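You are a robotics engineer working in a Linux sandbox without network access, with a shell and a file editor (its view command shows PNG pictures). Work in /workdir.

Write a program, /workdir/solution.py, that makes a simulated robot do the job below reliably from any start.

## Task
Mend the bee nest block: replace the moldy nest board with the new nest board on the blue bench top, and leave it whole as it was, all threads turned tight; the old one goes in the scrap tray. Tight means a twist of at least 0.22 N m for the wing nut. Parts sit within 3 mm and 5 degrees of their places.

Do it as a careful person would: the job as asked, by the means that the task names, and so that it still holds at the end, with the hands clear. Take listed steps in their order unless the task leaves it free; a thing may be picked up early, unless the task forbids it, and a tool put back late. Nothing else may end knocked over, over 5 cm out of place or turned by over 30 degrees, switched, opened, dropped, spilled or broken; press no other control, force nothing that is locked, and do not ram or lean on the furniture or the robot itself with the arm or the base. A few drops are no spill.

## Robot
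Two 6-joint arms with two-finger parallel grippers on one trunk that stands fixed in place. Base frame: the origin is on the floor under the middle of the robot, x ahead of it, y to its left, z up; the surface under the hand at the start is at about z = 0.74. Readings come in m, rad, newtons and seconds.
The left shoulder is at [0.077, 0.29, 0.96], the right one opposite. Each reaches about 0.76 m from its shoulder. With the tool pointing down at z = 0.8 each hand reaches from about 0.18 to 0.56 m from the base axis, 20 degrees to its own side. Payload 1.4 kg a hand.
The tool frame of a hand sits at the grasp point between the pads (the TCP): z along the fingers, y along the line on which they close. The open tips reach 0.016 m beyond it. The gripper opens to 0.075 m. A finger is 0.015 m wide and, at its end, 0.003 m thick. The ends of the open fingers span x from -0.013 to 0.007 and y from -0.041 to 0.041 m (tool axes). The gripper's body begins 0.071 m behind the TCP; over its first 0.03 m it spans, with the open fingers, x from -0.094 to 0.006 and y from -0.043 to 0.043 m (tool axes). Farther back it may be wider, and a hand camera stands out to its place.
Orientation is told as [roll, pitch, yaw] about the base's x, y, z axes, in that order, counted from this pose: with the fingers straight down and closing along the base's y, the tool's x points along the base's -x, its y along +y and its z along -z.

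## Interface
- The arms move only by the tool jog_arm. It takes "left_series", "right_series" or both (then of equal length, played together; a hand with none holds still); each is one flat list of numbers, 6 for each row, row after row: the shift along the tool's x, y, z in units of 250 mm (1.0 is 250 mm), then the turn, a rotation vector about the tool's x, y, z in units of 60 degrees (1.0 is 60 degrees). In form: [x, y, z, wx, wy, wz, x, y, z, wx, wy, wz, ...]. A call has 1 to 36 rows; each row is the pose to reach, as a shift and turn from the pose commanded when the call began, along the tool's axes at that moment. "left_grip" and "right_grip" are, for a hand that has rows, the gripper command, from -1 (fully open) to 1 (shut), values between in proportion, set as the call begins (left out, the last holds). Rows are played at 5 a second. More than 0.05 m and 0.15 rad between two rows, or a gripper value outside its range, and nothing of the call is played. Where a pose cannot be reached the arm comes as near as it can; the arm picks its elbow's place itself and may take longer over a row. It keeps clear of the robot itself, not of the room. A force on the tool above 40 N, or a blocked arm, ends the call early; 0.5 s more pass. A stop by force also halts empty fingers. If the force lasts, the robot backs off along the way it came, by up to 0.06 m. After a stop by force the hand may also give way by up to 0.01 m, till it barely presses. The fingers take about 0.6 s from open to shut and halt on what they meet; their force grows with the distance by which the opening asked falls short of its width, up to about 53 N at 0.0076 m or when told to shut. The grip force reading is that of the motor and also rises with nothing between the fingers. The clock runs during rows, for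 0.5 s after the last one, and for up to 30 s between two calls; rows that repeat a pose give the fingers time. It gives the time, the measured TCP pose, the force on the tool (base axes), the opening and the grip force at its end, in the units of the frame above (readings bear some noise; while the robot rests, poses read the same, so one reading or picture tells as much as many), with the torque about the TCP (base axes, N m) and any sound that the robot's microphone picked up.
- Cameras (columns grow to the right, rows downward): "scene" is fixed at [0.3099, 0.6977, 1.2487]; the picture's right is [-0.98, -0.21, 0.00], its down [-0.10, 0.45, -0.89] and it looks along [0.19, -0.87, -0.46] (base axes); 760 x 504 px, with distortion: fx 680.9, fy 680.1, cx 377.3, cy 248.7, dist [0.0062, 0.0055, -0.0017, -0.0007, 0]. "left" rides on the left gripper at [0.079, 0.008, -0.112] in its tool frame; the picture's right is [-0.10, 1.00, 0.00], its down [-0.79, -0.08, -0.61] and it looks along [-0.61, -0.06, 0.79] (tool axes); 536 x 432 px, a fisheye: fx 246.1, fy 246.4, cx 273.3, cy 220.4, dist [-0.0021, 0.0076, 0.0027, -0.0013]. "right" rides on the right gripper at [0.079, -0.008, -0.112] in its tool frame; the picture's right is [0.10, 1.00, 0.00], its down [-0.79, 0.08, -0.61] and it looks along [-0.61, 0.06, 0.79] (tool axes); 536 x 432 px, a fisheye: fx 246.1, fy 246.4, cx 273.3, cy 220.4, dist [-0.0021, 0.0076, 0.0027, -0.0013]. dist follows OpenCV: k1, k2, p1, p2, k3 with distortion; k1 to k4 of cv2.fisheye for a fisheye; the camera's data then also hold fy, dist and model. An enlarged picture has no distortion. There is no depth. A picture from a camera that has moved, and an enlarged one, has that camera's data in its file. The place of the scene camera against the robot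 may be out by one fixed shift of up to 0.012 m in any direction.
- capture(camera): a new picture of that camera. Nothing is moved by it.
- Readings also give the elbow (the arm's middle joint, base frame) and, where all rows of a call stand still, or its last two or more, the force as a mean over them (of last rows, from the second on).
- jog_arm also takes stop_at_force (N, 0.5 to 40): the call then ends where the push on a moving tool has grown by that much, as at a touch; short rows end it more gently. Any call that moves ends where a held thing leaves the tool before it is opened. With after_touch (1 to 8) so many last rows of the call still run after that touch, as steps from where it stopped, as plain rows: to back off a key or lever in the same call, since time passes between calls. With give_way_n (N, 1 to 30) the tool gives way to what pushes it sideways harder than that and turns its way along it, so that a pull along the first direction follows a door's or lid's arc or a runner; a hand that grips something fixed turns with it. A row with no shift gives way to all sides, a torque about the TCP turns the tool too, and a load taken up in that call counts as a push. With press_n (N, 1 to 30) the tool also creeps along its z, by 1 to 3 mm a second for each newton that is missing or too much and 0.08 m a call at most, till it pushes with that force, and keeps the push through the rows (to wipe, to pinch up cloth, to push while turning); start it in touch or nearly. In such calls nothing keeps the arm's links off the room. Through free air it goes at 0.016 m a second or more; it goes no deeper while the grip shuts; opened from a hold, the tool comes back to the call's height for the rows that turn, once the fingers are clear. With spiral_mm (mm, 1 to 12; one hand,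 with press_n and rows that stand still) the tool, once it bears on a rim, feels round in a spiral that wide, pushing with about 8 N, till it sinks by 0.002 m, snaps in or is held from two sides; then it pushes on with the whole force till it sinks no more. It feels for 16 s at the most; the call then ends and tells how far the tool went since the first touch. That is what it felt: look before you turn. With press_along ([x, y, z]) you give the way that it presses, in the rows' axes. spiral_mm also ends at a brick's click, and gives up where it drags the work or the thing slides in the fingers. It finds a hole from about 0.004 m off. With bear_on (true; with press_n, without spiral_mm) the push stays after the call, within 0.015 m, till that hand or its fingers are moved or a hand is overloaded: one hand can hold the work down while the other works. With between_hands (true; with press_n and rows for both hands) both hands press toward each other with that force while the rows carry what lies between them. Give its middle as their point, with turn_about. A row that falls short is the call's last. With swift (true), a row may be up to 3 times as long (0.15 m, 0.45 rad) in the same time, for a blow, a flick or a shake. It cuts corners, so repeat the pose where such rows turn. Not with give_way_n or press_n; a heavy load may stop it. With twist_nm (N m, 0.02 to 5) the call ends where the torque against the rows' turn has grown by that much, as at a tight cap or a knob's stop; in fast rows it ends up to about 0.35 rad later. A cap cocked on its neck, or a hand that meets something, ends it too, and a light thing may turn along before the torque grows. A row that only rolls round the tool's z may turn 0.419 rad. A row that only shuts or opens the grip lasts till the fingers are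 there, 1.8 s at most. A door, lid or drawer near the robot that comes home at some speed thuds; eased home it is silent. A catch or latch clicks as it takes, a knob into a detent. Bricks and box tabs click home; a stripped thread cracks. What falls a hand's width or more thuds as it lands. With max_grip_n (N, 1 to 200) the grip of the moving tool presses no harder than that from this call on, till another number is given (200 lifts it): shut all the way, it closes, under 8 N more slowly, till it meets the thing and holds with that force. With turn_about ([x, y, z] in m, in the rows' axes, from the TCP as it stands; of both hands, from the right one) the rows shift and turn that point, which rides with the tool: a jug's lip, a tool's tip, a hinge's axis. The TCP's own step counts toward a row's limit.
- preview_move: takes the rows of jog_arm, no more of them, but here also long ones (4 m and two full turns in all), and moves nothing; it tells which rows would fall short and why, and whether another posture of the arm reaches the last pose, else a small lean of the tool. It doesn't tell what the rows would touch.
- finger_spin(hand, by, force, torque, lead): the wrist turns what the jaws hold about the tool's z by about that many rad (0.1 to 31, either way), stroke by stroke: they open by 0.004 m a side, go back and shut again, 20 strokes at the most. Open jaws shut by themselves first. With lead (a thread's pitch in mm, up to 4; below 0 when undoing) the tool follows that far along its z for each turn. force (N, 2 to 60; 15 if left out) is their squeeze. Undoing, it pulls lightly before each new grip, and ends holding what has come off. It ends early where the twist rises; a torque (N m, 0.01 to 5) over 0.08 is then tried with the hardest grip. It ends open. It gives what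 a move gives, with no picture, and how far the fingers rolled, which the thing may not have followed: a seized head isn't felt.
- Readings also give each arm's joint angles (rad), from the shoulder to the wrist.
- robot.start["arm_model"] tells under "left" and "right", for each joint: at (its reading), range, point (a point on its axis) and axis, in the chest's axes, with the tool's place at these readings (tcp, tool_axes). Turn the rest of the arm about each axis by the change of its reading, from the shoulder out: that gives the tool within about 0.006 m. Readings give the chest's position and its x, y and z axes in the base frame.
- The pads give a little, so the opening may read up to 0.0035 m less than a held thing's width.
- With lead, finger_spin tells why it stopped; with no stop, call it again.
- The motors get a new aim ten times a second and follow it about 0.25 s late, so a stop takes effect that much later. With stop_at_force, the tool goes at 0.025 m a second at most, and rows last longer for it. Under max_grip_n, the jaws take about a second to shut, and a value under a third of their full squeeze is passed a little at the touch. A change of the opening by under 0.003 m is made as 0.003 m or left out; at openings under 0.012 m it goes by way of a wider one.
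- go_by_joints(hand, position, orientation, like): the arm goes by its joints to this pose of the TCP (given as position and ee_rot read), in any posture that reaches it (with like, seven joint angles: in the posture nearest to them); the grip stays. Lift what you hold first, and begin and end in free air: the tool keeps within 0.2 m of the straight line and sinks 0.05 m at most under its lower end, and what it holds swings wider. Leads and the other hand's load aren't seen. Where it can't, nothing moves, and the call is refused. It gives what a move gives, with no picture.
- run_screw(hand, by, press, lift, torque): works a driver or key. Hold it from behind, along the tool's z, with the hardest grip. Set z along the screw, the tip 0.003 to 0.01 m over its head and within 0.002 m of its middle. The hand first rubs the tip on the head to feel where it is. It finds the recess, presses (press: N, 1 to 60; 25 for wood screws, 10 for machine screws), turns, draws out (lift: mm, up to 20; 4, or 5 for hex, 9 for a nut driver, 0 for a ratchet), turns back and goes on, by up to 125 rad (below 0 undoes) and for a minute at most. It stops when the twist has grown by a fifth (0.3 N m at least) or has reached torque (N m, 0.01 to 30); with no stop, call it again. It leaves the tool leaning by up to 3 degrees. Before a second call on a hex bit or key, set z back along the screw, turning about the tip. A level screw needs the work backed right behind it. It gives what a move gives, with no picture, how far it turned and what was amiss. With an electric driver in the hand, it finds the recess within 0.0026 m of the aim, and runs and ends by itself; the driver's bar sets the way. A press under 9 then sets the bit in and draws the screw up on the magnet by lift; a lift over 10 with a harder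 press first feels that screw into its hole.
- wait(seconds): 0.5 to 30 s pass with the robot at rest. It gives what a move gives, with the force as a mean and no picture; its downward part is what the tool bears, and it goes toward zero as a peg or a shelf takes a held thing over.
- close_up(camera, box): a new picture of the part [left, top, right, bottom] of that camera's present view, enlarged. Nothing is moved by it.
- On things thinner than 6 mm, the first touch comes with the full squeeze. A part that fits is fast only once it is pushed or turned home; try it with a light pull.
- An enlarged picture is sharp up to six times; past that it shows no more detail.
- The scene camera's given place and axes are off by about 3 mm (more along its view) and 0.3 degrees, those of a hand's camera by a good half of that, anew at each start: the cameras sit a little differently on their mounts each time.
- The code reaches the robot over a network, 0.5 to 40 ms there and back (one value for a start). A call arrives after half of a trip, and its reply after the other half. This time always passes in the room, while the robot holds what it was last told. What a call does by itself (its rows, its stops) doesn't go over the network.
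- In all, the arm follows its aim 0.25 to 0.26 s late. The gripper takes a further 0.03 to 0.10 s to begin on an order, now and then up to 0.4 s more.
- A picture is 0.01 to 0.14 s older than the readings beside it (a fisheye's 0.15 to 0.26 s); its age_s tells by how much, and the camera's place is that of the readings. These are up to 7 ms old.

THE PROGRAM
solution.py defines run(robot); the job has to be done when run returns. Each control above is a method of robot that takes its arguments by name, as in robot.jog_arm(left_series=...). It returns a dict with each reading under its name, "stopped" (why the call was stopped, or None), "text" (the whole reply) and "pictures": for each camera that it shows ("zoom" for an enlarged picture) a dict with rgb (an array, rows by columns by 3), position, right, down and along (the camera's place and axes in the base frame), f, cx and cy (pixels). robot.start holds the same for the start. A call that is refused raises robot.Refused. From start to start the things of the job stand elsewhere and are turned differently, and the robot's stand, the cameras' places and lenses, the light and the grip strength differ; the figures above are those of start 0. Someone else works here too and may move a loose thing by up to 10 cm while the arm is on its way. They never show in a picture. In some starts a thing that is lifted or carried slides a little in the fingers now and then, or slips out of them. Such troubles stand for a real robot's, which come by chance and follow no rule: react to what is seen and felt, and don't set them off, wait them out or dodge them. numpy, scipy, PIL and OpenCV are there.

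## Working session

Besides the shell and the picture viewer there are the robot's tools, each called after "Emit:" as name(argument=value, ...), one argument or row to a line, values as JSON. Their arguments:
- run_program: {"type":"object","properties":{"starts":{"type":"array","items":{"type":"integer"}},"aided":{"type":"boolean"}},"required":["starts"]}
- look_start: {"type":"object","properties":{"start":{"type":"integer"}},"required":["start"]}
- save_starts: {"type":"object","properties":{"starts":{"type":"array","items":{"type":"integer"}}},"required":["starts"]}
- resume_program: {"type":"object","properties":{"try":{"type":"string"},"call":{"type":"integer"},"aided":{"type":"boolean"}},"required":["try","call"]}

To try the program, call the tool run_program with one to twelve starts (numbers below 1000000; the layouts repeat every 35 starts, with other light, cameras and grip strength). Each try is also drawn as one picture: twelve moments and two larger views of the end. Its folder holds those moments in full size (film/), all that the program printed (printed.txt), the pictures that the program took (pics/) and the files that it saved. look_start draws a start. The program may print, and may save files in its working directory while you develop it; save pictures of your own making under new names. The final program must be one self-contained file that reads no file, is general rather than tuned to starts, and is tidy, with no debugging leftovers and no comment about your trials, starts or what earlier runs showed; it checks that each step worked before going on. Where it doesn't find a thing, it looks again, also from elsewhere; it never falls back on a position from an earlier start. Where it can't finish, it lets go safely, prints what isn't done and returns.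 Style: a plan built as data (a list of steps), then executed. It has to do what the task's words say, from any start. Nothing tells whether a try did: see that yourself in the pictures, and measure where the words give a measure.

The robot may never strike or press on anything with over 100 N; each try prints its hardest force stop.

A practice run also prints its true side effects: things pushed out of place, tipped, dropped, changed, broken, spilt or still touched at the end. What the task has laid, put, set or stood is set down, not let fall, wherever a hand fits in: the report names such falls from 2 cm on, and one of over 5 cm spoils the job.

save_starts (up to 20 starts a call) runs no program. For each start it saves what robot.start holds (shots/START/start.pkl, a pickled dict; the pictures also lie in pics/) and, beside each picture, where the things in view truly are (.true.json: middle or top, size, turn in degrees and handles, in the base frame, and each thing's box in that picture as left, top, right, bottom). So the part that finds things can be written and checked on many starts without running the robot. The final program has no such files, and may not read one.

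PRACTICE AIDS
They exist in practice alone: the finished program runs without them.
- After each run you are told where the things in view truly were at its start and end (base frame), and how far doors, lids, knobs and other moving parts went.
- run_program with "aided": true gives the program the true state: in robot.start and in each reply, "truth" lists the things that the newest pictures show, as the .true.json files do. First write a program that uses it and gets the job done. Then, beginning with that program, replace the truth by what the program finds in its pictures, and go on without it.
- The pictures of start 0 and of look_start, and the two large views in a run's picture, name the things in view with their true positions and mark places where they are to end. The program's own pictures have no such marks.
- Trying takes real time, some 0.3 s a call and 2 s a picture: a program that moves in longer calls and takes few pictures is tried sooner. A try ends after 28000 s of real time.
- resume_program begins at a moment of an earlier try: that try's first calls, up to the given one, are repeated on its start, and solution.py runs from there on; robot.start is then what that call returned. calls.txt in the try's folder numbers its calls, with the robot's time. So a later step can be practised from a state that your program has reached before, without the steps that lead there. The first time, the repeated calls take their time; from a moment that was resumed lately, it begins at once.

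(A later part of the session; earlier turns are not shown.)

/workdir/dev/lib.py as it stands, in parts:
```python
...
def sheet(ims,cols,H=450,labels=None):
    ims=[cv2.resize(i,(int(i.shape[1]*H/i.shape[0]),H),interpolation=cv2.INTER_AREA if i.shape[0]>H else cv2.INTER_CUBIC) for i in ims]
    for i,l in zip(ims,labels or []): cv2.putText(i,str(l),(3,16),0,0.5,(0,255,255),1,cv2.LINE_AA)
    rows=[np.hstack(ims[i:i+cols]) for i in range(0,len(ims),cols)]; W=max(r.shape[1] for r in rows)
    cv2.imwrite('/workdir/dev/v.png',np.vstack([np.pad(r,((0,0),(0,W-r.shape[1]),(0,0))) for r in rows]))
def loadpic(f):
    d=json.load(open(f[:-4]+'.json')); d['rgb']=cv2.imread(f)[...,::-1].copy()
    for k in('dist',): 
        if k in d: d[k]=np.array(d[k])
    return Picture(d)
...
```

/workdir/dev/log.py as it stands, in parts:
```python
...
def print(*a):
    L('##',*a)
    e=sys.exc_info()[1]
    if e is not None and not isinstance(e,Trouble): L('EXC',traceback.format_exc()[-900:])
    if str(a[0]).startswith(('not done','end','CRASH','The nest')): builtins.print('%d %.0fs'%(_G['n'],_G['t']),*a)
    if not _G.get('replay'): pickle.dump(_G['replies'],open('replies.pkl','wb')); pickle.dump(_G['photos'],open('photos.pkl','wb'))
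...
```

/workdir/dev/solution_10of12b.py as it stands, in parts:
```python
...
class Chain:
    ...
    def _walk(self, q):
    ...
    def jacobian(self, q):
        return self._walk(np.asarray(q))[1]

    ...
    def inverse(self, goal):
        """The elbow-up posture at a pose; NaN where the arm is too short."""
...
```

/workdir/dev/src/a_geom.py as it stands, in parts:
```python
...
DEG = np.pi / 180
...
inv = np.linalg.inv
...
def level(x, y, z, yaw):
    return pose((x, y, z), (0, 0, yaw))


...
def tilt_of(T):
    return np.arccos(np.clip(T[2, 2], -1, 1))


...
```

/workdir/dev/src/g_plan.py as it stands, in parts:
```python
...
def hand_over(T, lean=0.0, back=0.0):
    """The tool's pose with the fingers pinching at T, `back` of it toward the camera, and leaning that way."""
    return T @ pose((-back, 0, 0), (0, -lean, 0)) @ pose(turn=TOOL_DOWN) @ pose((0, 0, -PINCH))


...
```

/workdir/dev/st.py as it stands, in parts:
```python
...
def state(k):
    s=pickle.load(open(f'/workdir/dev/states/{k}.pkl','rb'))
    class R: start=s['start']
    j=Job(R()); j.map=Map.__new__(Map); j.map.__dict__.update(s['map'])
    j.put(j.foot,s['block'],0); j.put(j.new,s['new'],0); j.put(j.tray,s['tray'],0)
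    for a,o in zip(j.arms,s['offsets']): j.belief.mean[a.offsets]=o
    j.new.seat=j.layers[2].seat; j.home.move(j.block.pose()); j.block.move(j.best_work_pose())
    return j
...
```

View /workdir/runs/051_start261/film.png

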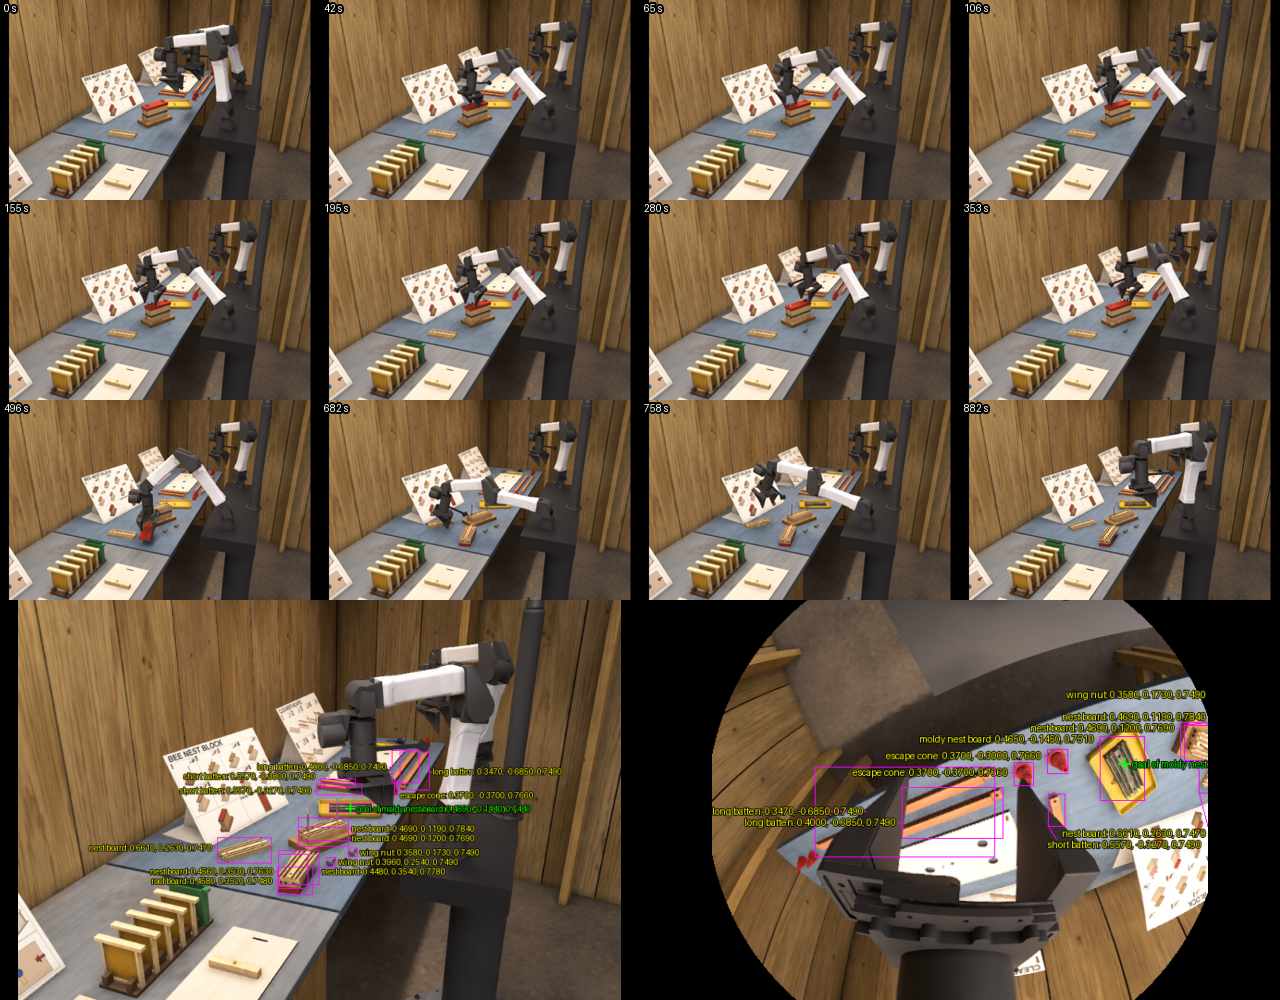

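View /workdir/runs/051_start264/film.png

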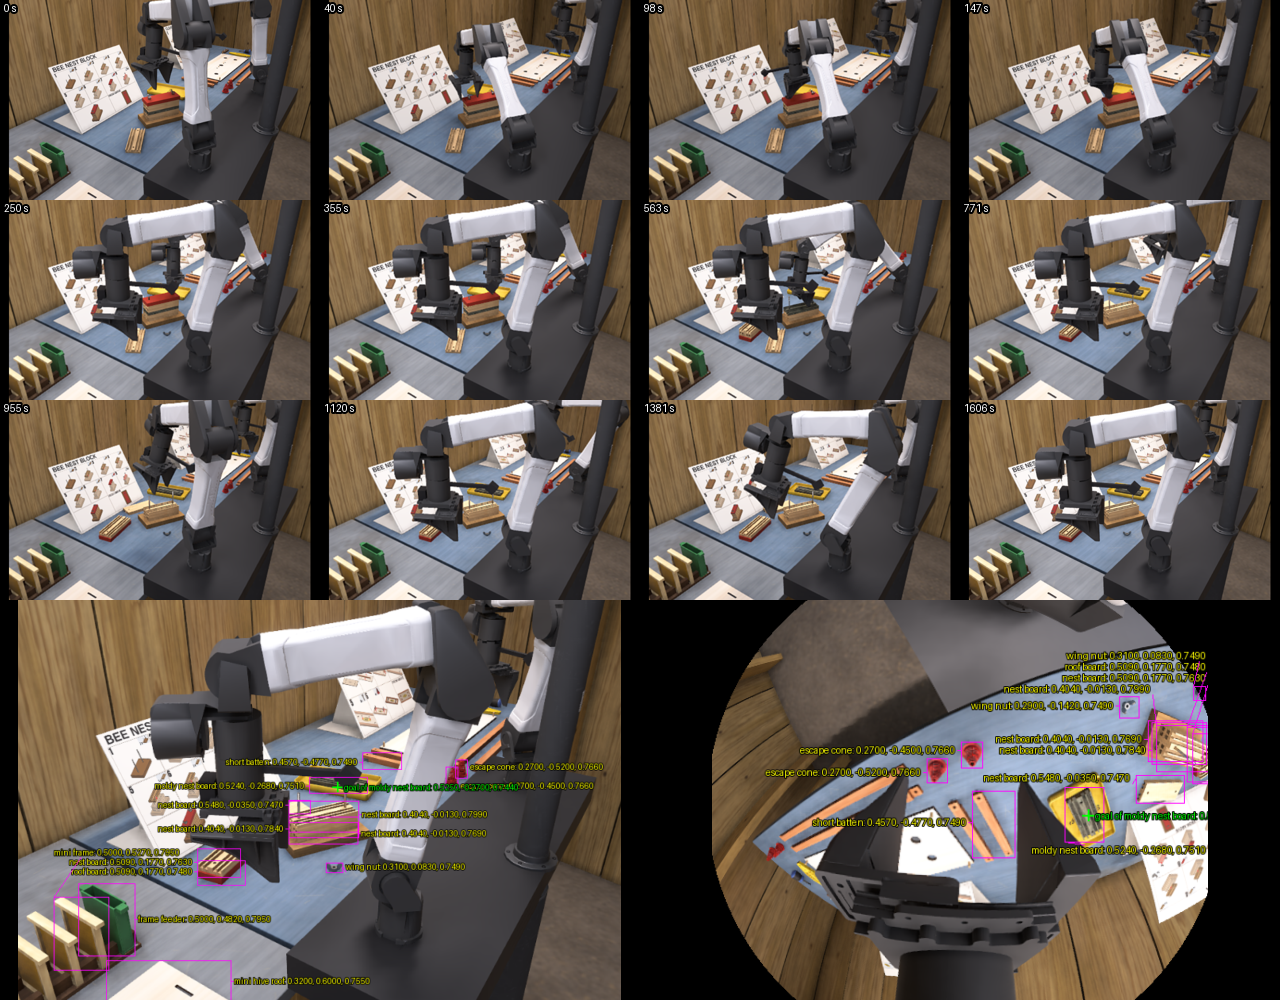

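```bash
cd /workdir; sed -n '365,470p' runs/051_start261/calls.txt | awk '{printf "%s:%s:%s ", $1,$2,substr($4,1,4)}'; echo; cat dev/src/c_chain.py; sed -n 1,175p dev/src/d_arm.py
```

```text
365:638.6:clos 366:642.7:jog_ 367:646.7:jog_ 368:646.7:clos 369:646.8:clos 370:648.1:jog_ 371:650.6:jog_ 372:651.5:jog_ 373:652.4:jog_ 374:654.4:jog_ 375:655.1:go_b 376:656.0:jog_ 377:656.0:capt 378:656.6:clos 379:657.3:clos 380:657.7:clos 381:658.7:clos 382:660.8:jog_ 383:660.9:clos 384:661.0:clos 385:662.0:jog_ 386:664.5:jog_ 387:665.5:jog_ 388:665.5:capt 389:665.9:clos 390:666.7:clos 391:666.9:clos 392:667.8:clos 393:671.0:jog_ 394:673.0:jog_ 395:673.9:jog_ 396:674.8:jog_ 397:676.1:jog_ 398:678.6:jog_ 399:679.6:jog_ 400:682.5:jog_ 401:685.0:jog_ 402:686.1:jog_ 403:687.0:jog_ 404:688.3:jog_ 405:691.8:jog_ 406:692.8:jog_ 407:695.9:jog_ 408:697.9:jog_ 409:698.8:jog_ 410:699.7:jog_ 411:701.0:jog_ 412:705.3:jog_ 413:706.2:jog_ 414:709.2:jog_ 415:711.2:jog_ 416:711.2:clos 417:711.3:clos 418:712.4:jog_ 419:713.2:jog_ 420:714.0:go_b 421:714.9:jog_ 422:716.2:jog_ 423:719.3:jog_ 424:720.3:jog_ 425:720.3:capt 426:721.4:clos 427:722.2:clos 428:722.9:clos 429:723.7:clos 430:724.7:clos 431:725.6:clos 432:726.6:clos 433:727.4:clos 434:727.8:clos 435:728.9:clos 436:729.4:clos 437:730.6:clos 438:731.1:clos 439:732.2:clos 440:732.5:clos 441:737.1:jog_ 442:737.1:capt 443:737.8:clos 444:738.9:clos 445:739.2:clos 446:739.9:clos 447:743.4:jog_ 448:747.4:jog_ 449:747.4:clos 450:749.4:jog_ 451:749.4:clos 452:751.4:jog_ 453:751.5:clos 454:751.6:clos 455:752.7:jog_ 456:754.0:jog_ 457:758.1:jog_ 458:759.0:jog_ 459:760.9:jog_ 460:762.8:jog_ 461:762.8:clos 462:763.0:clos 463:765.0:jog_ 464:765.1:clos 465:767.3:jog_ 466:767.3:clos 467:767.4:clos 468:768.5:jog_ 469:769.8:jog_ 470:772.9:jog_ 

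# ---------------------------------------------------------------- kinematics

TOOL_DOWN = np.diag([-1.0, 1.0, -1.0])


class Chain:
    """The six joints of an arm. All methods take one posture or pose, or several."""

    def __init__(self, start, side):
        model = start["arm_model"][side]
        moving = [k for k, (low, high) in enumerate(model["range"]) if high > low]
        chest = pose(start["chest position"])
        self.at = np.array(model["at"])[moving]
        self.range = np.array(model["range"])[moving].T
        self.points = carry(chest, np.array(model["point"])[moving])
        self.axes = unit(np.array(model["axis"])[moving])
        self.tool = chest @ pose(model["tcp"], Rotation.from_matrix(np.transpose(model["tool_axes"])).as_matrix())
        self.screws = np.zeros((6, 4, 4))
        self.screws[:, :3, :3] = np.cross(np.eye(3), self.axes[:, None])
        self.screws[:, :3, 3] = np.cross(self.points, self.axes)

    def _walk(self, q):
        T, axes, points = np.broadcast_to(np.eye(4), q.shape[:-1] + (4, 4)), [], []
        for k, screw in enumerate(self.screws):
            axes.append(T[..., :3, :3] @ self.axes[k])
            points.append(T[..., :3, :3] @ self.points[k] + T[..., :3, 3])
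            angle = (q[..., k] - self.at[k])[..., None, None]
            T = T @ (np.eye(4) + np.sin(angle) * screw + (1 - np.cos(angle)) * (screw @ screw))
        T, axes, points = T @ self.tool, np.stack(axes, -2), np.stack(points, -2)
        return T, np.concatenate([np.cross(axes, T[..., None, :3, 3] - points), axes], -1).swapaxes(-1, -2)

    def forward(self, q):
        return self._walk(np.asarray(q))[0]

    def jacobian(self, q):
        return self._walk(np.asarray(q))[1]

    def bearing(self, T):
        """The direction from the shoulder's upright axis to a pose."""
        return np.arctan2(T[..., 1, 3] - self.points[0, 1], T[..., 0, 3] - self.points[0, 0])

    def inverse(self, goal):
        """The elbow-up posture at a pose; NaN where the arm is too short."""
        count, goal = np.shape(goal)[:-2], np.reshape(goal, (-1, 4, 4))
        swing = wrap(self.bearing(goal) - self.bearing(self.tool))
        heading = np.arctan2(-goal[..., 0, 1], goal[..., 1, 1]) - np.arctan2(-self.tool[0, 1], self.tool[1, 1])
        q = np.tile(self.at, (len(goal), 1))
        q[..., 0] += swing * np.sign(self.axes[0, 2])
        q[..., 5] += (heading - swing) * np.sign(self.axes[5, 2])
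        for _ in range(16):
            T, J = self._walk(q)
            miss = twist(T, goal)
            if np.abs(miss).max() < 1e-6:
                break
            Jt = J.swapaxes(-1, -2)
            step = np.linalg.solve(Jt @ J + 1e-5 * np.eye(6), Jt @ miss[..., None])[..., 0]
            q += step / np.maximum(1, np.abs(step).max(-1, keepdims=True) / 0.4)
        q[..., 5] = wrap(q[..., 5])
        q[np.abs(miss).max(-1) > 1e-4] = np.nan
        return q.reshape(count + (6,))

    def approach(self, q, goal, tolerance, freedom, load=np.eye(4)):
        """The posture near q that best trades the distance of the tool's load from a pose against each joint's turn."""
        T, J = self._walk(np.asarray(q))
        J[:3] += np.cross(J[3:].T, (T @ load - T)[:3, 3]).T
        for_goal, miss = J / tolerance[:, None], twist(T @ load, goal) / tolerance
        return q + np.linalg.solve(for_goal.T @ for_goal + np.diag(freedom ** -2.0), for_goal.T @ miss)

    def slack(self, q, offsets):
        """How far, in rad, a posture is from the ends of the joints and from a straight elbow."""
        ends = np.minimum(q - offsets - self.range[0], self.range[1] - q + offsets).min(-1)
        return np.nan_to_num(np.minimum(ends, 0.5 * (q[..., 2] - 0.3)), nan=-1)



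class Viewer:
    """Whatever has a camera. `errors` are the entries of the belief on which the camera's pose depends."""

    def __init__(self, robot, name, belief):
        self.robot, self.name, self.belief = robot, name, belief
        self.whole_view = Picture(robot.start["pictures"][name])

    def sees(self, points):
        return self.whole_view.covers(self.whole_view.project(carry(inv(self.camera()), points)))

    def photo(self, points=None, margin=12):
        """The camera's whole view, or a close-up of these points."""
        if points is None:
            return Picture(self.robot.capture(camera=self.name)["pictures"][self.name])
        size = np.array(self.whole_view.rgb.shape[1::-1])
        pixels = self.whole_view.project(carry(inv(self.camera()), points)).clip(0, size)
        low, high = pixels.min(0) - margin, pixels.max(0) + margin
        span = np.clip((high - low).max(), 110, 330)
        corner = np.clip((low + high - span) / 2, 0, size - span)
        reply = self.robot.close_up(camera=self.name, box=[int(v) for v in (*corner, *(corner + span))])
        return Picture(reply["pictures"]["zoom"])


class Onlooker(Viewer):
    """The fixed camera. Its own place is only roughly known, but it shows very well how far a thing has moved."""

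    def __init__(self, robot, belief):
        super().__init__(robot, "scene", belief)
        self.errors = belief.add(np.zeros(6), six(10 * MM, 0.006))

    def camera(self, errors=None):
        return self.whole_view.told_pose @ nudge(self.belief.mean[self.errors] if errors is None else errors)

# ---------------------------------------------------------------- what is known, and how well

class Belief:
    """A Kalman filter over the errors of both arms and the places of the things."""

    def __init__(self):
        self.mean = np.zeros(0)
        self.covariance = np.zeros((0, 0))

    def add(self, mean, sigma):
        self.mean = np.append(self.mean, mean)
        self.covariance = linalg.block_diag(self.covariance, np.diag(np.square(sigma)))
        return np.arange(len(self.mean) - len(mean), len(self.mean))

    def copy(self, source, target):
        """Make some entries a copy of others, so that later news about the arms corrects both."""
        order = np.arange(len(self.mean))
        order[target] = source
        self.mean, self.covariance = self.mean[order], self.covariance[np.ix_(order, order)]

    def loosen(self, index, sigma):
        self.covariance[index, index] += np.square(sigma)

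    def fade(self, index, keep, sigma):
        """Keep only a share of what is known about these entries."""
        self.mean[index] *= keep
        self.covariance[index] *= keep[:, None]
        self.covariance[:, index] *= keep
        self.loosen(index, sigma * np.sqrt(1 - keep ** 2))

    def linearise(self, index, function, x):
        """A function of some entries at x: its value, its slope and its covariance."""
        value = function(x)
        slope = np.transpose([function(x + 1e-6 * axis) - value for axis in np.eye(len(x))]) / 1e-6
        return value, slope, slope @ self.covariance[np.ix_(index, index)] @ slope.T

    def update(self, index, residual, noise):
        """Draw residual(entries) toward zero, unless that would be too great a surprise."""
        mean = self.mean
        for _ in range(3):
            miss, slope, spread = self.linearise(index, residual, mean[index])
            news = slope @ (mean - self.mean)[index] - miss
            gain = self.covariance[:, index] @ slope.T @ inv(spread + noise)
            mean = self.mean + gain @ news
        if news @ inv(spread + noise) @ news > 45:
            return False
        self.mean = mean
        self.covariance = self.covariance - gain @ (spread + noise) @ gain.T
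        return True


# ---------------------------------------------------------------- moving an arm

FRICTION = np.array([5, 13.5, 7.5, 6, 7, 6]) * 1e-3
SAG = np.array([0, 0, -3, 0, 0, 0]) * 1e-3
PLAY = np.array([2.7, 1.5, 1.3, 1.2, 1.7, 1.1]) * 1e-3
BEND, WOBBLE = 2.5e-3, 1.3e-3
STIFFNESS = np.array([80, 80, 80, 10, 10, 10])
FAST, STEADY, SLOW, CREEP = 36 * MM, 22 * MM, 8 * MM, 3 * MM
BLOCKED = 8 * MM
TOUCH, UP = np.zeros(3), np.array([0, 0, 1.0])


def eased(rows):
    """Shares of a path, one for each row, that start and end gently."""
    count = int(np.ceil(rows)) + 2
    k = np.arange(1, count + 1)
    pace = np.minimum(np.minimum(k, k[::-1]), 3)
    return np.cumsum(pace) / pace.sum()


def strides(poses):
    """The lengths of the steps between poses; a turn counts as it shows a sixth of a metre away."""
    steps = twist(poses[:-1], poses[1:]).reshape(-1, 2, 3)
    return (np.linalg.norm(steps, axis=2) / [1, 6]).max(1)


class Arm(Viewer):
    """An arm, moved by true poses: its joints' offsets, play and friction are learnt and allowed for."""

    def __init__(self, robot, side, belief):
        super().__init__(robot, side, belief)
        self.side, self.sign = side, 1 if side == "left" else -1
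        self.chain = Chain(robot.start, side)
        self.offsets = belief.add(np.zeros(6), np.full(6, 0.03))
        self.bend = belief.add(np.zeros(6), np.full(6, BEND))
        self.wobble = belief.add(np.zeros(6), np.full(6, WOBBLE))
        self.play = belief.add(PLAY, 0.3 * PLAY)
        self.mount = belief.add(np.zeros(6), six(2 * MM, 0.003))
        self.errors = np.concatenate([self.offsets, self.bend, self.wobble, self.play, self.mount])
        self.friction, self.sag, self.lag = FRICTION.copy(), SAG.copy(), np.zeros(6)
        self.motors, self.command = self.chain.at, None
        self.fingers_found = self.calibrated = False
        self.read(robot.start)
        self.first_pose = self.chain.forward(self.motors)
        self.told_mount = inv(self.first_pose) @ self.whole_view.told_pose

    def read(self, reply):
        """Take in a reply; the joint angles and the pose each make up for the other's rounding."""
        turn = Rotation.from_euler("xyz", reply[self.side + "_ee_rot"]).as_matrix() @ TOOL_DOWN
        told = pose(reply[self.side + "_position"], turn)
        angles = np.delete(reply[self.side + "_joint angles"], 2)
        self.pass_through(self.chain.approach(angles, told, six(0.18 * MM, 7e-4), np.full(6, 6e-4)))
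        self.opening = reply[self.side + "_width"]
        self.twist = reply[self.side + "_wrist_torque"][2]

    def pass_through(self, motors):
        """Each link trails its motor within the gear's play, and grows less well known as it turns."""
        gone = motors - self.motors
        self.lag = np.clip(self.lag + gone / PLAY, -1, 1)
        self.belief.fade(self.bend, np.exp(-np.abs(gone) / 0.8), BEND)
        self.belief.fade(self.wobble, np.exp(-np.abs(gone) / 0.02), WOBBLE)
        self.motors = motors

    def joints(self, errors=None):
        errors = self.belief.mean[self.errors] if errors is None else errors
        offsets, bend, wobble, play, _ = errors.reshape(5, 6)
        return self.motors + offsets + bend + wobble - play * self.lag

    def pose(self):
        return self.chain.forward(self.joints())

    def camera(self, errors=None):
        errors = self.belief.mean[self.errors] if errors is None else errors
        return self.chain.forward(self.joints(errors)) @ self.told_mount @ nudge(errors[-6:])

    def slack(self, poses):
        return self.chain.slack(self.chain.inverse(poses), self.belief.mean[self.offsets])

    def view(self, picture, motors):
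        """A whole picture that was taken at these motor angles, placed by all that is known of the arm by now."""
        tool = self.chain.forward(motors + self.belief.mean[self.offsets])
        return View(picture, tool @ self.told_mount @ nudge(self.belief.mean[self.mount]),
                    hand_shape(FULL_OPENING).blank(2 * MM).at(tool))

    def find_fingers(self):
        """Learn from the open fingers' outline how the camera sits on the hand."""
        picture = self.photo(carry(self.pose(), corners((-0.03, -0.06, -0.04), (0.008, 0.06, 0.016))), 4)
        outline = fingertip_outline(1) + fingertip_outline(-1)
        fit = fit_shape(picture, outline, inv(self.told_mount), six(2 * MM, 0.003))
        return fit is not None and fit.quality > 0.5 and self.belief.update(
            self.mount, lambda x: as_six(inv(self.told_mount @ nudge(x) @ fit.pose)),
            fit.covariance + np.diag(six(0.3 * MM, 0.003) ** 2))

    def anchor(self):
        """Make the pose that is read the commanded one."""
        motors = np.clip(self.motors, *(self.chain.range + [[0.003], [-0.003]]))
        T = self.chain.forward(motors)
        turn = Rotation.from_matrix(T[:3, :3] @ TOOL_DOWN).as_euler("xyz")
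        self.read(self.robot.go_by_joints(hand=self.side, position=T[:3, 3].tolist(), orientation=turn.tolist(),
                                          like=np.insert(motors, 2, 0).tolist()))
        self.command = motors

    def send(self, commands, via=(), **options):
        """Play joint commands as rows of jog_arm; False if they ended at the twist that was asked for."""
        for first in range(0, len(commands), 36):
            if self.command is None:
                self.anchor()
            batch = np.clip(commands[first:first + 36], *(self.chain.range + [[0.003], [-0.003]]))
            rows = as_six(inv(self.chain.forward(self.command)) @ self.chain.forward(batch))
            for before, row in zip(rows[:, 3:], rows[1:, 3:]):
                if before @ row < -4:
                    row -= 2 * np.pi * unit(row)
            steps = np.linalg.norm(np.diff(rows, axis=0, prepend=0).reshape(-1, 2, 3), axis=2)
            swift = {"swift": True} if (steps > [0.049, 0.147]).any() else {}
            series = (rows / six(0.25, 60 * DEG)).ravel().tolist()
            reply = self.robot.jog_arm(**{self.side + "_series": series}, **swift, **options)
            self.command = batch[-1]
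            if reply["stopped"] or "out of reach" in reply["text"]:
                self.read(reply)
                self.command = None
                if "torque" in (reply["stopped"] or "") and "twist_nm" in options:
                    return False
                raise Trouble(f"the {self.side} arm stopped short: {reply['stopped'] or 'out of reach'}")
```

```bash
cd /workdir/dev; python3 - <<'E'
from lib import *
d='/workdir/runs/051_start261/'
F=[d+'film/09_682s.png',d+'film/10_758s.png',d+'pics/424_left.png',d+'pics/435_left.png',d+'pics/474_left.png',d+'pics/491_left.png']
sheet([cv2.imread(f) for f in F],3,H=430,labels=[f[-16:] for f in F])
for f in sorted(glob.glob(d+'pics/*.json'),key=lambda f:int(os.path.basename(f).split('_')[0])):
    k=int(os.path.basename(f).split('_')[0])
    if k>395 and k<520:
        j=json.load(open(f)); print(k,np.round(j['position'],3),np.round(j['along'],2),end=' | ')
E
```

```text
398 [ 0.4  -0.02  0.98] [ 0.39  0.82 -0.42] | 400 [ 0.32 -0.22  0.9 ] [ 0.8   0.41 -0.43] | 402 [ 0.31 -0.22  0.87] [ 0.8   0.41 -0.43] | 411 [ 0.31 -0.22  0.86] [ 0.82  0.42 -0.39] | 414 [0.48 0.38 0.9 ] [ 0.78 -0.06 -0.63] | 415 [0.48 0.38 0.9 ] [ 0.78 -0.06 -0.63] | 424 [0.47 0.38 0.89] [ 0.69 -0.07 -0.72] | 425 [0.47 0.38 0.89] [ 0.69 -0.07 -0.72] | 426 [0.47 0.38 0.89] [ 0.69 -0.07 -0.72] | 427 [0.47 0.38 0.89] [ 0.69 -0.07 -0.72] | 428 [0.47 0.38 0.89] [ 0.69 -0.07 -0.72] | 430 [0.49 0.28 0.87] [ 0.73  0.15 -0.66] | 431 [0.49 0.28 0.87] [ 0.73  0.15 -0.66] | 435 [0.48 0.28 0.9 ] [ 0.68  0.14 -0.72] | 436 [0.48 0.28 0.9 ] [ 0.68  0.14 -0.72] | 437 [0.48 0.28 0.9 ] [ 0.68  0.14 -0.72] | 438 [0.48 0.28 0.9 ] [ 0.68  0.14 -0.72] | 439 [0.48 0.28 0.9 ] [ 0.68  0.14 -0.72] | 464 [0.55 0.36 0.86] [ 0.49 -0.75 -0.45] | 465 [0.55 0.36 0.86] [ 0.49 -0.75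 -0.45] | 474 [0.54 0.36 0.92] [ 0.44 -0.75 -0.5 ] | 475 [0.53 0.36 0.9 ] [ 0.4  -0.74 -0.54] | 476 [0.53 0.36 0.9 ] [ 0.41 -0.75 -0.52] | 477 [0.53 0.36 0.9 ] [ 0.41 -0.74 -0.52] | 478 [0.53 0.36 0.9 ] [ 0.41 -0.74 -0.52] | 479 [0.53 0.36 0.9 ] [ 0.41 -0.74 -0.52] | 480 [0.53 0.36 0.9 ] [ 0.41 -0.74 -0.52] | 481 [0.53 0.36 0.9 ] [ 0.41 -0.74 -0.52] | 482 [0.53 0.36 0.9 ] [ 0.41 -0.74 -0.52] | 483 [0.53 0.36 0.9 ] [ 0.41 -0.74 -0.52] | 484 [0.53 0.36 0.9 ] [ 0.41 -0.74 -0.52] | 485 [0.53 0.36 0.9 ] [ 0.41 -0.74 -0.52] | 486 [0.53 0.36 0.9 ] [ 0.41 -0.74 -0.52] | 487 [0.53 0.36 0.9 ] [ 0.41 -0.74 -0.52] | 488 [0.53 0.36 0.9 ] [ 0.41 -0.74 -0.52] | 489 [0.53 0.36 0.9 ] [ 0.41 -0.74 -0.52] | 491 [0.2  0.18 1.09] [ 0.79 -0.14 -0.6 ] | 492 [0.2  0.18 1.09] [ 0.79 -0.14 -0.6 ] | 493 [0.2  0.18 1.09] [ 0.79 -0.14 -0.6 ] | 494 [0.2  0.18 1.09] [ 0.79 -0.14 -0.6 ] | 495 [0.2  0.18 1.09] [ 0.79 -0.14 -0.6 ] | 498 [0.54 0.3  0.85] [ 0.85 -0.39 -0.34] | 500 [0.54 0.31 0.83] [ 0.85 -0.4  -0.33] | 502 [0.55 0.31 0.83] [ 0.86 -0.4  -0.3 ] | 503 [0.55 0.31 0.83] [ 0.86 -0.4  -0.3 ] | 511 [0.55 0.31 0.85] [ 0.85 -0.41 -0.34] | 512 [0.55 0.31 0.85] [ 0.85 -0.41 -0.34] | 514 [0.56 0.31 0.83] [ 0.86 -0.38 -0.34] | 516 [0.56 0.31 0.83] [ 0.87 -0.39 -0.31] | 517 [0.56 0.31 0.83] [ 0.87 -0.39 -0.31] | 
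```

View /workdir/dev/v.png

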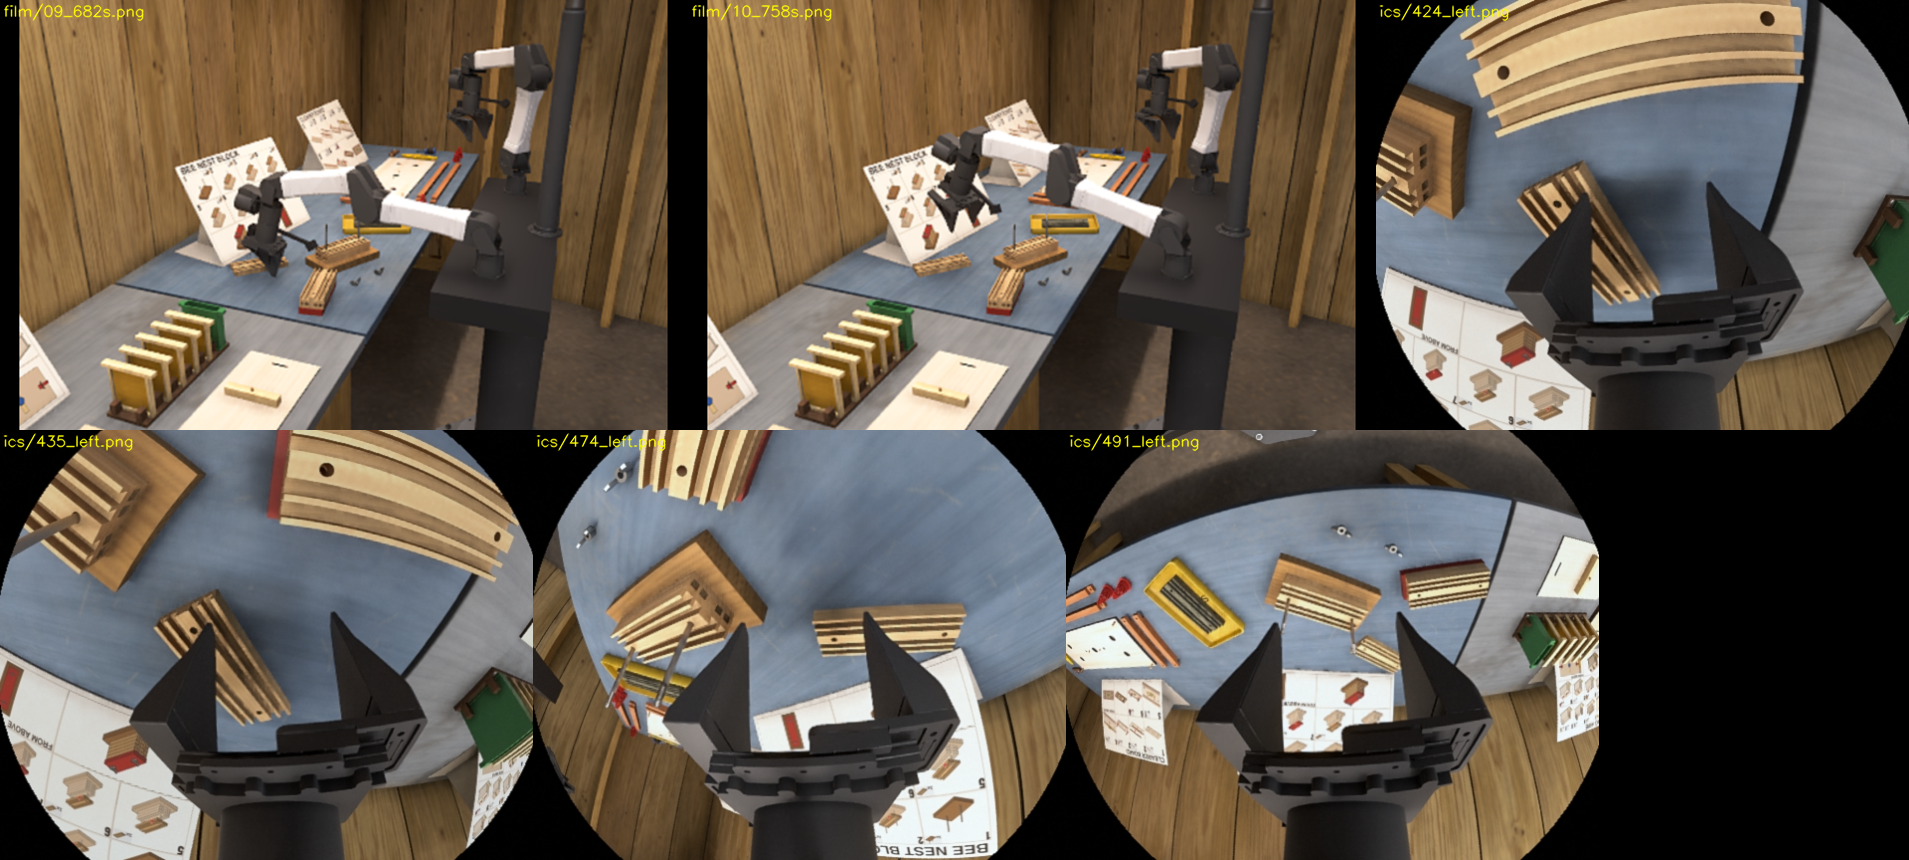

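```bash
cd /workdir/dev; cat > q5.py <<'E'
from st import *
np.set_printoptions(precision=3,suppress=True)
j=state(16); a=j.arms[0]; c=a.chain
print(c.range, c.at, c.points, sep='\n'); print([j.belief.mean[x.offsets] for x in j.arms])
q=c.inverse(hand_over(level(.58,.38,.79,0),14*DEG)); print(q)
for e in np.arange(-.1,.8,.05):
    q[2]=e; J=c.jacobian(q); F=np.linalg.solve(J.T,np.eye(6))[:3]
    print('%.2f det %.4f  N per Nm elbow %.0f shoulder %.0f  r %.4f'%(e,np.linalg.det(J),np.linalg.norm(F[:,2]),np.linalg.norm(F[:,1]),np.linalg.norm(c._walk(q)[0][:3,3]-c.points[1])))
for p,al in [((.48,.38,.90),(.78,-.06,-.63)),((.47,.38,.89),(.69,-.07,-.72))]: pass
d='/workdir/runs/051_start261/pics/'
for k in ['414_zoom','424_left','430_zoom','435_left','464_zoom','474_left','475_zoom','498_zoom','500_zoom','502_zoom','511_zoom','514_zoom','516_zoom']:
    P=loadpic(d+k+'.png'); T=P.told_pose@inv(a.told_mount); print(k,T[:3,3],'tilt %.0f'%(180-tilt_of(T)/DEG),c.inverse(T))
E
python3 q5.py; sed -n 175,252p src/d_arm.py; grep -n "def distance" -A5 src/a_geom.py
```

```text
[[-2.583 -1.536  0.035 -1.536  0.035 -2.059]
 [ 3.019  2.059  3.054  1.536  3.107  2.059]]
[0.158 0.062 1.679 1.391 1.578 0.156]
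[[0.06  0.3   0.919]
 [0.08  0.297 0.96 ]
 [0.096 0.294 1.224]
 [0.345 0.255 1.241]
 [0.384 0.248 1.167]
 [0.346 0.255 1.132]]
[array([ 0.002, -0.006,  0.018,  0.059,  0.044,  0.054]), array([ 0.035,  0.005, -0.004,  0.039,  0.038,  0.018])]
[-0.153  1.118  0.813  0.969  1.534 -0.148]
-0.10 det -0.0111  N per Nm elbow 23 shoulder 11  r 0.6377
-0.05 det -0.0097  N per Nm elbow 27 shoulder 13  r 0.6349
0.00 det -0.0082  N per Nm elbow 32 shoulder 16  r 0.6317
0.05 det -0.0066  N per Nm elbow 41 shoulder 20  r 0.6281
0.10 det -0.0049  N per Nm elbow 55 shoulder 27  r 0.6241
0.15 det -0.0032  N per Nm elbow 86 shoulder 42  r 0.6198
0.20 det -0.0014  N per Nm elbow 193 shoulder 94  r 0.6150
0.25 det 0.0004  N per Nm elbow 792 shoulder 387  r 0.6100
0.30 det 0.0022  N per Nm elbow 130 shoulder 63  r 0.6045
0.35 det 0.0040  N per Nm elbow 71 shoulder 35  r 0.5987
0.40 det 0.0058  N per Nm elbow 49 shoulder 24  r 0.5925
0.45 det 0.0075  N per Nm elbow 37 shoulder 18  r 0.5860
0.50 det 0.0093  N per Nm elbow 30 shoulder 15  r 0.5791
0.55 det 0.0110  N per Nm elbow 25 shoulder 12  r 0.5719
0.60 det 0.0127  N per Nm elbow 22 shoulder 11  r 0.5644
0.65 det 0.0143  N per Nm elbow 19 shoulder 10  r 0.5565
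0.70 det 0.0158  N per Nm elbow 17 shoulder 9  r 0.5483
0.75 det 0.0173  N per Nm elbow 15 shoulder 8  r 0.5397
414_zoom [0.582 0.369 0.806] tilt 13 [-0.14   1.172  0.687  1.057  1.517 -0.102]
424_left [0.563 0.367 0.781] tilt 6 [-0.141  1.328  0.48   1.241  1.52  -0.102]
430_zoom [0.586 0.303 0.775] tilt 11 [-0.032  1.253  0.65   1.05   1.569  0.305]
435_left [0.572 0.303 0.795] tilt 7 [-0.036  1.291  0.501  1.235  1.556  0.305]
464_zoom [0.62  0.263 0.792] tilt 26 [ 0.025  1.185  0.737  0.915  1.238 -0.863]
474_left [0.594 0.262 0.841] tilt 22 [ 0.028  1.2    0.5    1.249  1.235 -0.86 ]
475_zoom [0.581 0.263 0.817] tilt 20 [ 0.027  1.24   0.511  1.271  1.236 -0.86 ]
498_zoom [0.656 0.252 0.797] tilt 32 [ 0.053  1.157  0.82   0.623  1.4   -0.263]
500_zoom [0.657 0.253 0.782] tilt 33 [ 0.046  1.171  0.859  0.564  1.387 -0.269]
502_zoom [0.666 0.254 0.778] tilt 35 [ 0.044  1.192  0.844  0.526  1.387 -0.27 ]
511_zoom [0.668 0.254 0.797] tilt 32 [ 0.047  1.259  0.619  0.726  1.392 -0.283]
514_zoom [0.673 0.262 0.782] tilt 32 [ 0.033  1.307  0.581  0.713  1.398 -0.258]
516_zoom [0.68  0.262 0.778] tilt 34 [ 0.029  1.324  0.577  0.67   1.383 -0.265]
                raise Trouble(f"the {self.side} arm stopped short: {reply['stopped'] or 'out of reach'}")
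        for motors in via:
            self.pass_through(motors)
        self.read(reply)
        return True

    def ways(self, path):
        """The direction in which each joint runs at each posture of a path; 0 for one that stays."""
        ways, farthest, since = np.zeros_like(path), self.joints(), np.zeros(6, int)
        for k, posture in enumerate(path):
            for j, gone in enumerate(posture - farthest):
                onward, clear = gone * ways[k, j] > 0, abs(gone) > 1e-3
                if clear and not onward:
                    ways[since[j]:, j] = np.sign(gone)
                if clear or onward:
                    farthest[j], since[j] = posture[j], k + 1
        return ways

    def follow(self, path, rest=2, push=None, **options):
        """Run through true postures.

        In contact, `push` is the force (base axes) to press with beyond what the path itself causes.
        """
        if np.isnan(path).any():
            raise Trouble(f"the {self.side} arm cannot reach there")
        path = np.vstack([path] + [path[-1]] * rest)
        ways, before = self.ways(path), self.motors
        motors = before + path - self.joints() + (ways - self.lag) * np.abs(ways) * self.belief.mean[self.play]
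        commands = motors + self.sag + ways * self.friction
        if push is not None:
            commands += np.einsum("nij,i->nj", self.chain.jacobian(path)[:, :3], push) / STIFFNESS
        if not self.send(commands, motors[:-2 - rest], **options):
            return False
        if push is None:
            short = np.clip(motors[-1] - self.motors, -0.008, 0.008) * (np.abs(self.motors - before) > 0.003)
            self.sag += 0.13 * short
            self.friction = np.clip(self.friction + 0.13 * short * ways[-1], 0.4 * FRICTION, 1.6 * FRICTION)
        return True

    def line(self, goal, pace=SLOW, **options):
        """Move the tool straight to a pose."""
        start = self.pose()
        way = as_six(inv(start) @ goal)
        shares = eased(strides(np.array([start, goal]))[0] / pace)
        return self.follow(self.chain.inverse([start @ nudge(way * share) for share in shares]), **options)

    def run_along(self, trail, pace, **options):
        """Move along a close sequence of postures."""
        gone = np.append(0, np.cumsum(strides(self.chain.forward(trail)) + 1e-9))
        marks = eased(gone[-1] / pace) * gone[-1]
        return self.follow(np.transpose([np.interp(marks, gone, angles) for angles in trail.T]), **options)

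    def settle(self, goal, tolerance, **options):
        """Move on toward a pose, asking a little less each time; False if something keeps the tool from it."""
        for k in range(6):
            if distance(self.pose(), goal) < tolerance * (1 + 0.25 * k):
                break
            self.line(goal, **options)
            if distance(self.pose(), goal) > BLOCKED:
                return False
        return distance(self.pose(), goal) < 3 * tolerance

    def relax(self):
        """Stay here, with no push left in the joints."""
        self.send(np.array([self.motors + self.sag] * 2))

    def grip(self, opening):
        self.send(np.array([self.motors + self.sag] * 4), **{self.side + "_grip": 1 - 2 * opening / FULL_OPENING})

    def dipped(self, depth):
        """The posture with the tool lowered by the shoulder alone, which is the truest way down."""
        q = self.joints()
        q[1] -= depth / self.chain.jacobian(q)[2, 1]
        return q

    def dip(self, depth):
        self.follow(np.linspace(self.joints(), self.dipped(depth), 4)[1:], push=TOUCH)

91:def distance(A, B):
92-    return np.linalg.norm(A[..., :3, 3] - B[..., :3, 3], axis=-1)
93-
94-
95-def yaw_of(T):
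96-    return np.arctan2(T[1, 0], T[0, 0])
```

```bash
cd /workdir/dev; cat > q6.py <<'E'
import glob,pickle,numpy as np,re,collections
Q=[];W=collections.Counter()
for f in sorted(glob.glob('/workdir/runs/0[2-5]*/replies.pkl')):
    try: R=pickle.load(open(f,'rb'))
    except Exception: continue
    m=9
    for name,a,r in R[1:]:
        if name!='jog_arm' or isinstance(r,str): continue
        s='left' if 'left_series' in a else 'right'
        q=r[s+'_joint angles'][3]; Q.append((q,np.linalg.norm(r[s+'_force']))); m=min(m,q)
        t=r['text'].split('\n')[0]
        W[re.sub(r'[-\d.]+','#',t)[:230]]+=1
    if m<.56: print(f.split('/')[-2],m,end=' | ')
Q=np.array(Q); print(); 
for lo in np.arange(.3,.8,.04):
    s=Q[(Q[:,0]>=lo)&(Q[:,0]<lo+.04)]
    if len(s): print('%.2f n %d F med %.0f max %.0f'%(lo,len(s),np.median(s[:,1]),s[:,1].max()))
for k,v in W.most_common(14): print(v,k)
E
python3 q6.py
```

```text
021_start36 0.318 | 021_start42 0.55 | 021_start54 0.522 | 022_start54 0.524 | 023_start50 0.351 | 027_start109 0.384 | 027_start110 0.529 | 032_start187 0.426 | 032_start197 0.325 | 033_start15 0.333 | 033_start17 0.307 | 033_start22 0.368 | 033_start9 0.318 | 034_start15 0.532 | 034_start17 0.288 | 034_start18 0.354 | 034_start22 0.37 | 034_start9 0.379 | 037_start15 0.283 | 037_start16 0.515 | 037_start205 0.44 | 037_start22 0.555 | 040_start16 0.468 | 040_start205 0.463 | 041_start16 0.527 | 041_start30 0.414 | 044_start0 0.525 | 044_start224 0.476 | 049_start14 0.36 | 049_start16 0.48 | 049_start5 0.307 | 049_start9 0.492 | 050_start26 0.469 | 050_start3 0.403 | 050_start30 0.417 | 050_start7 0.386 | 
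0.30 n 14 F med 2 max 4
0.34 n 24 F med 3 max 5
0.38 n 24 F med 3 max 6
0.42 n 21 F med 3 max 5
0.46 n 31 F med 4 max 7
0.50 n 32 F med 3 max 8
0.54 n 69 F med 3 max 12
0.58 n 83 F med 3 max 10
0.62 n 124 F med 3 max 9
0.66 n 208 F med 3 max 12
0.70 n 280 F med 3 max 11
0.74 n 344 F med 3 max 12
0.78 n 379 F med 3 max 14
30991 t: #
```

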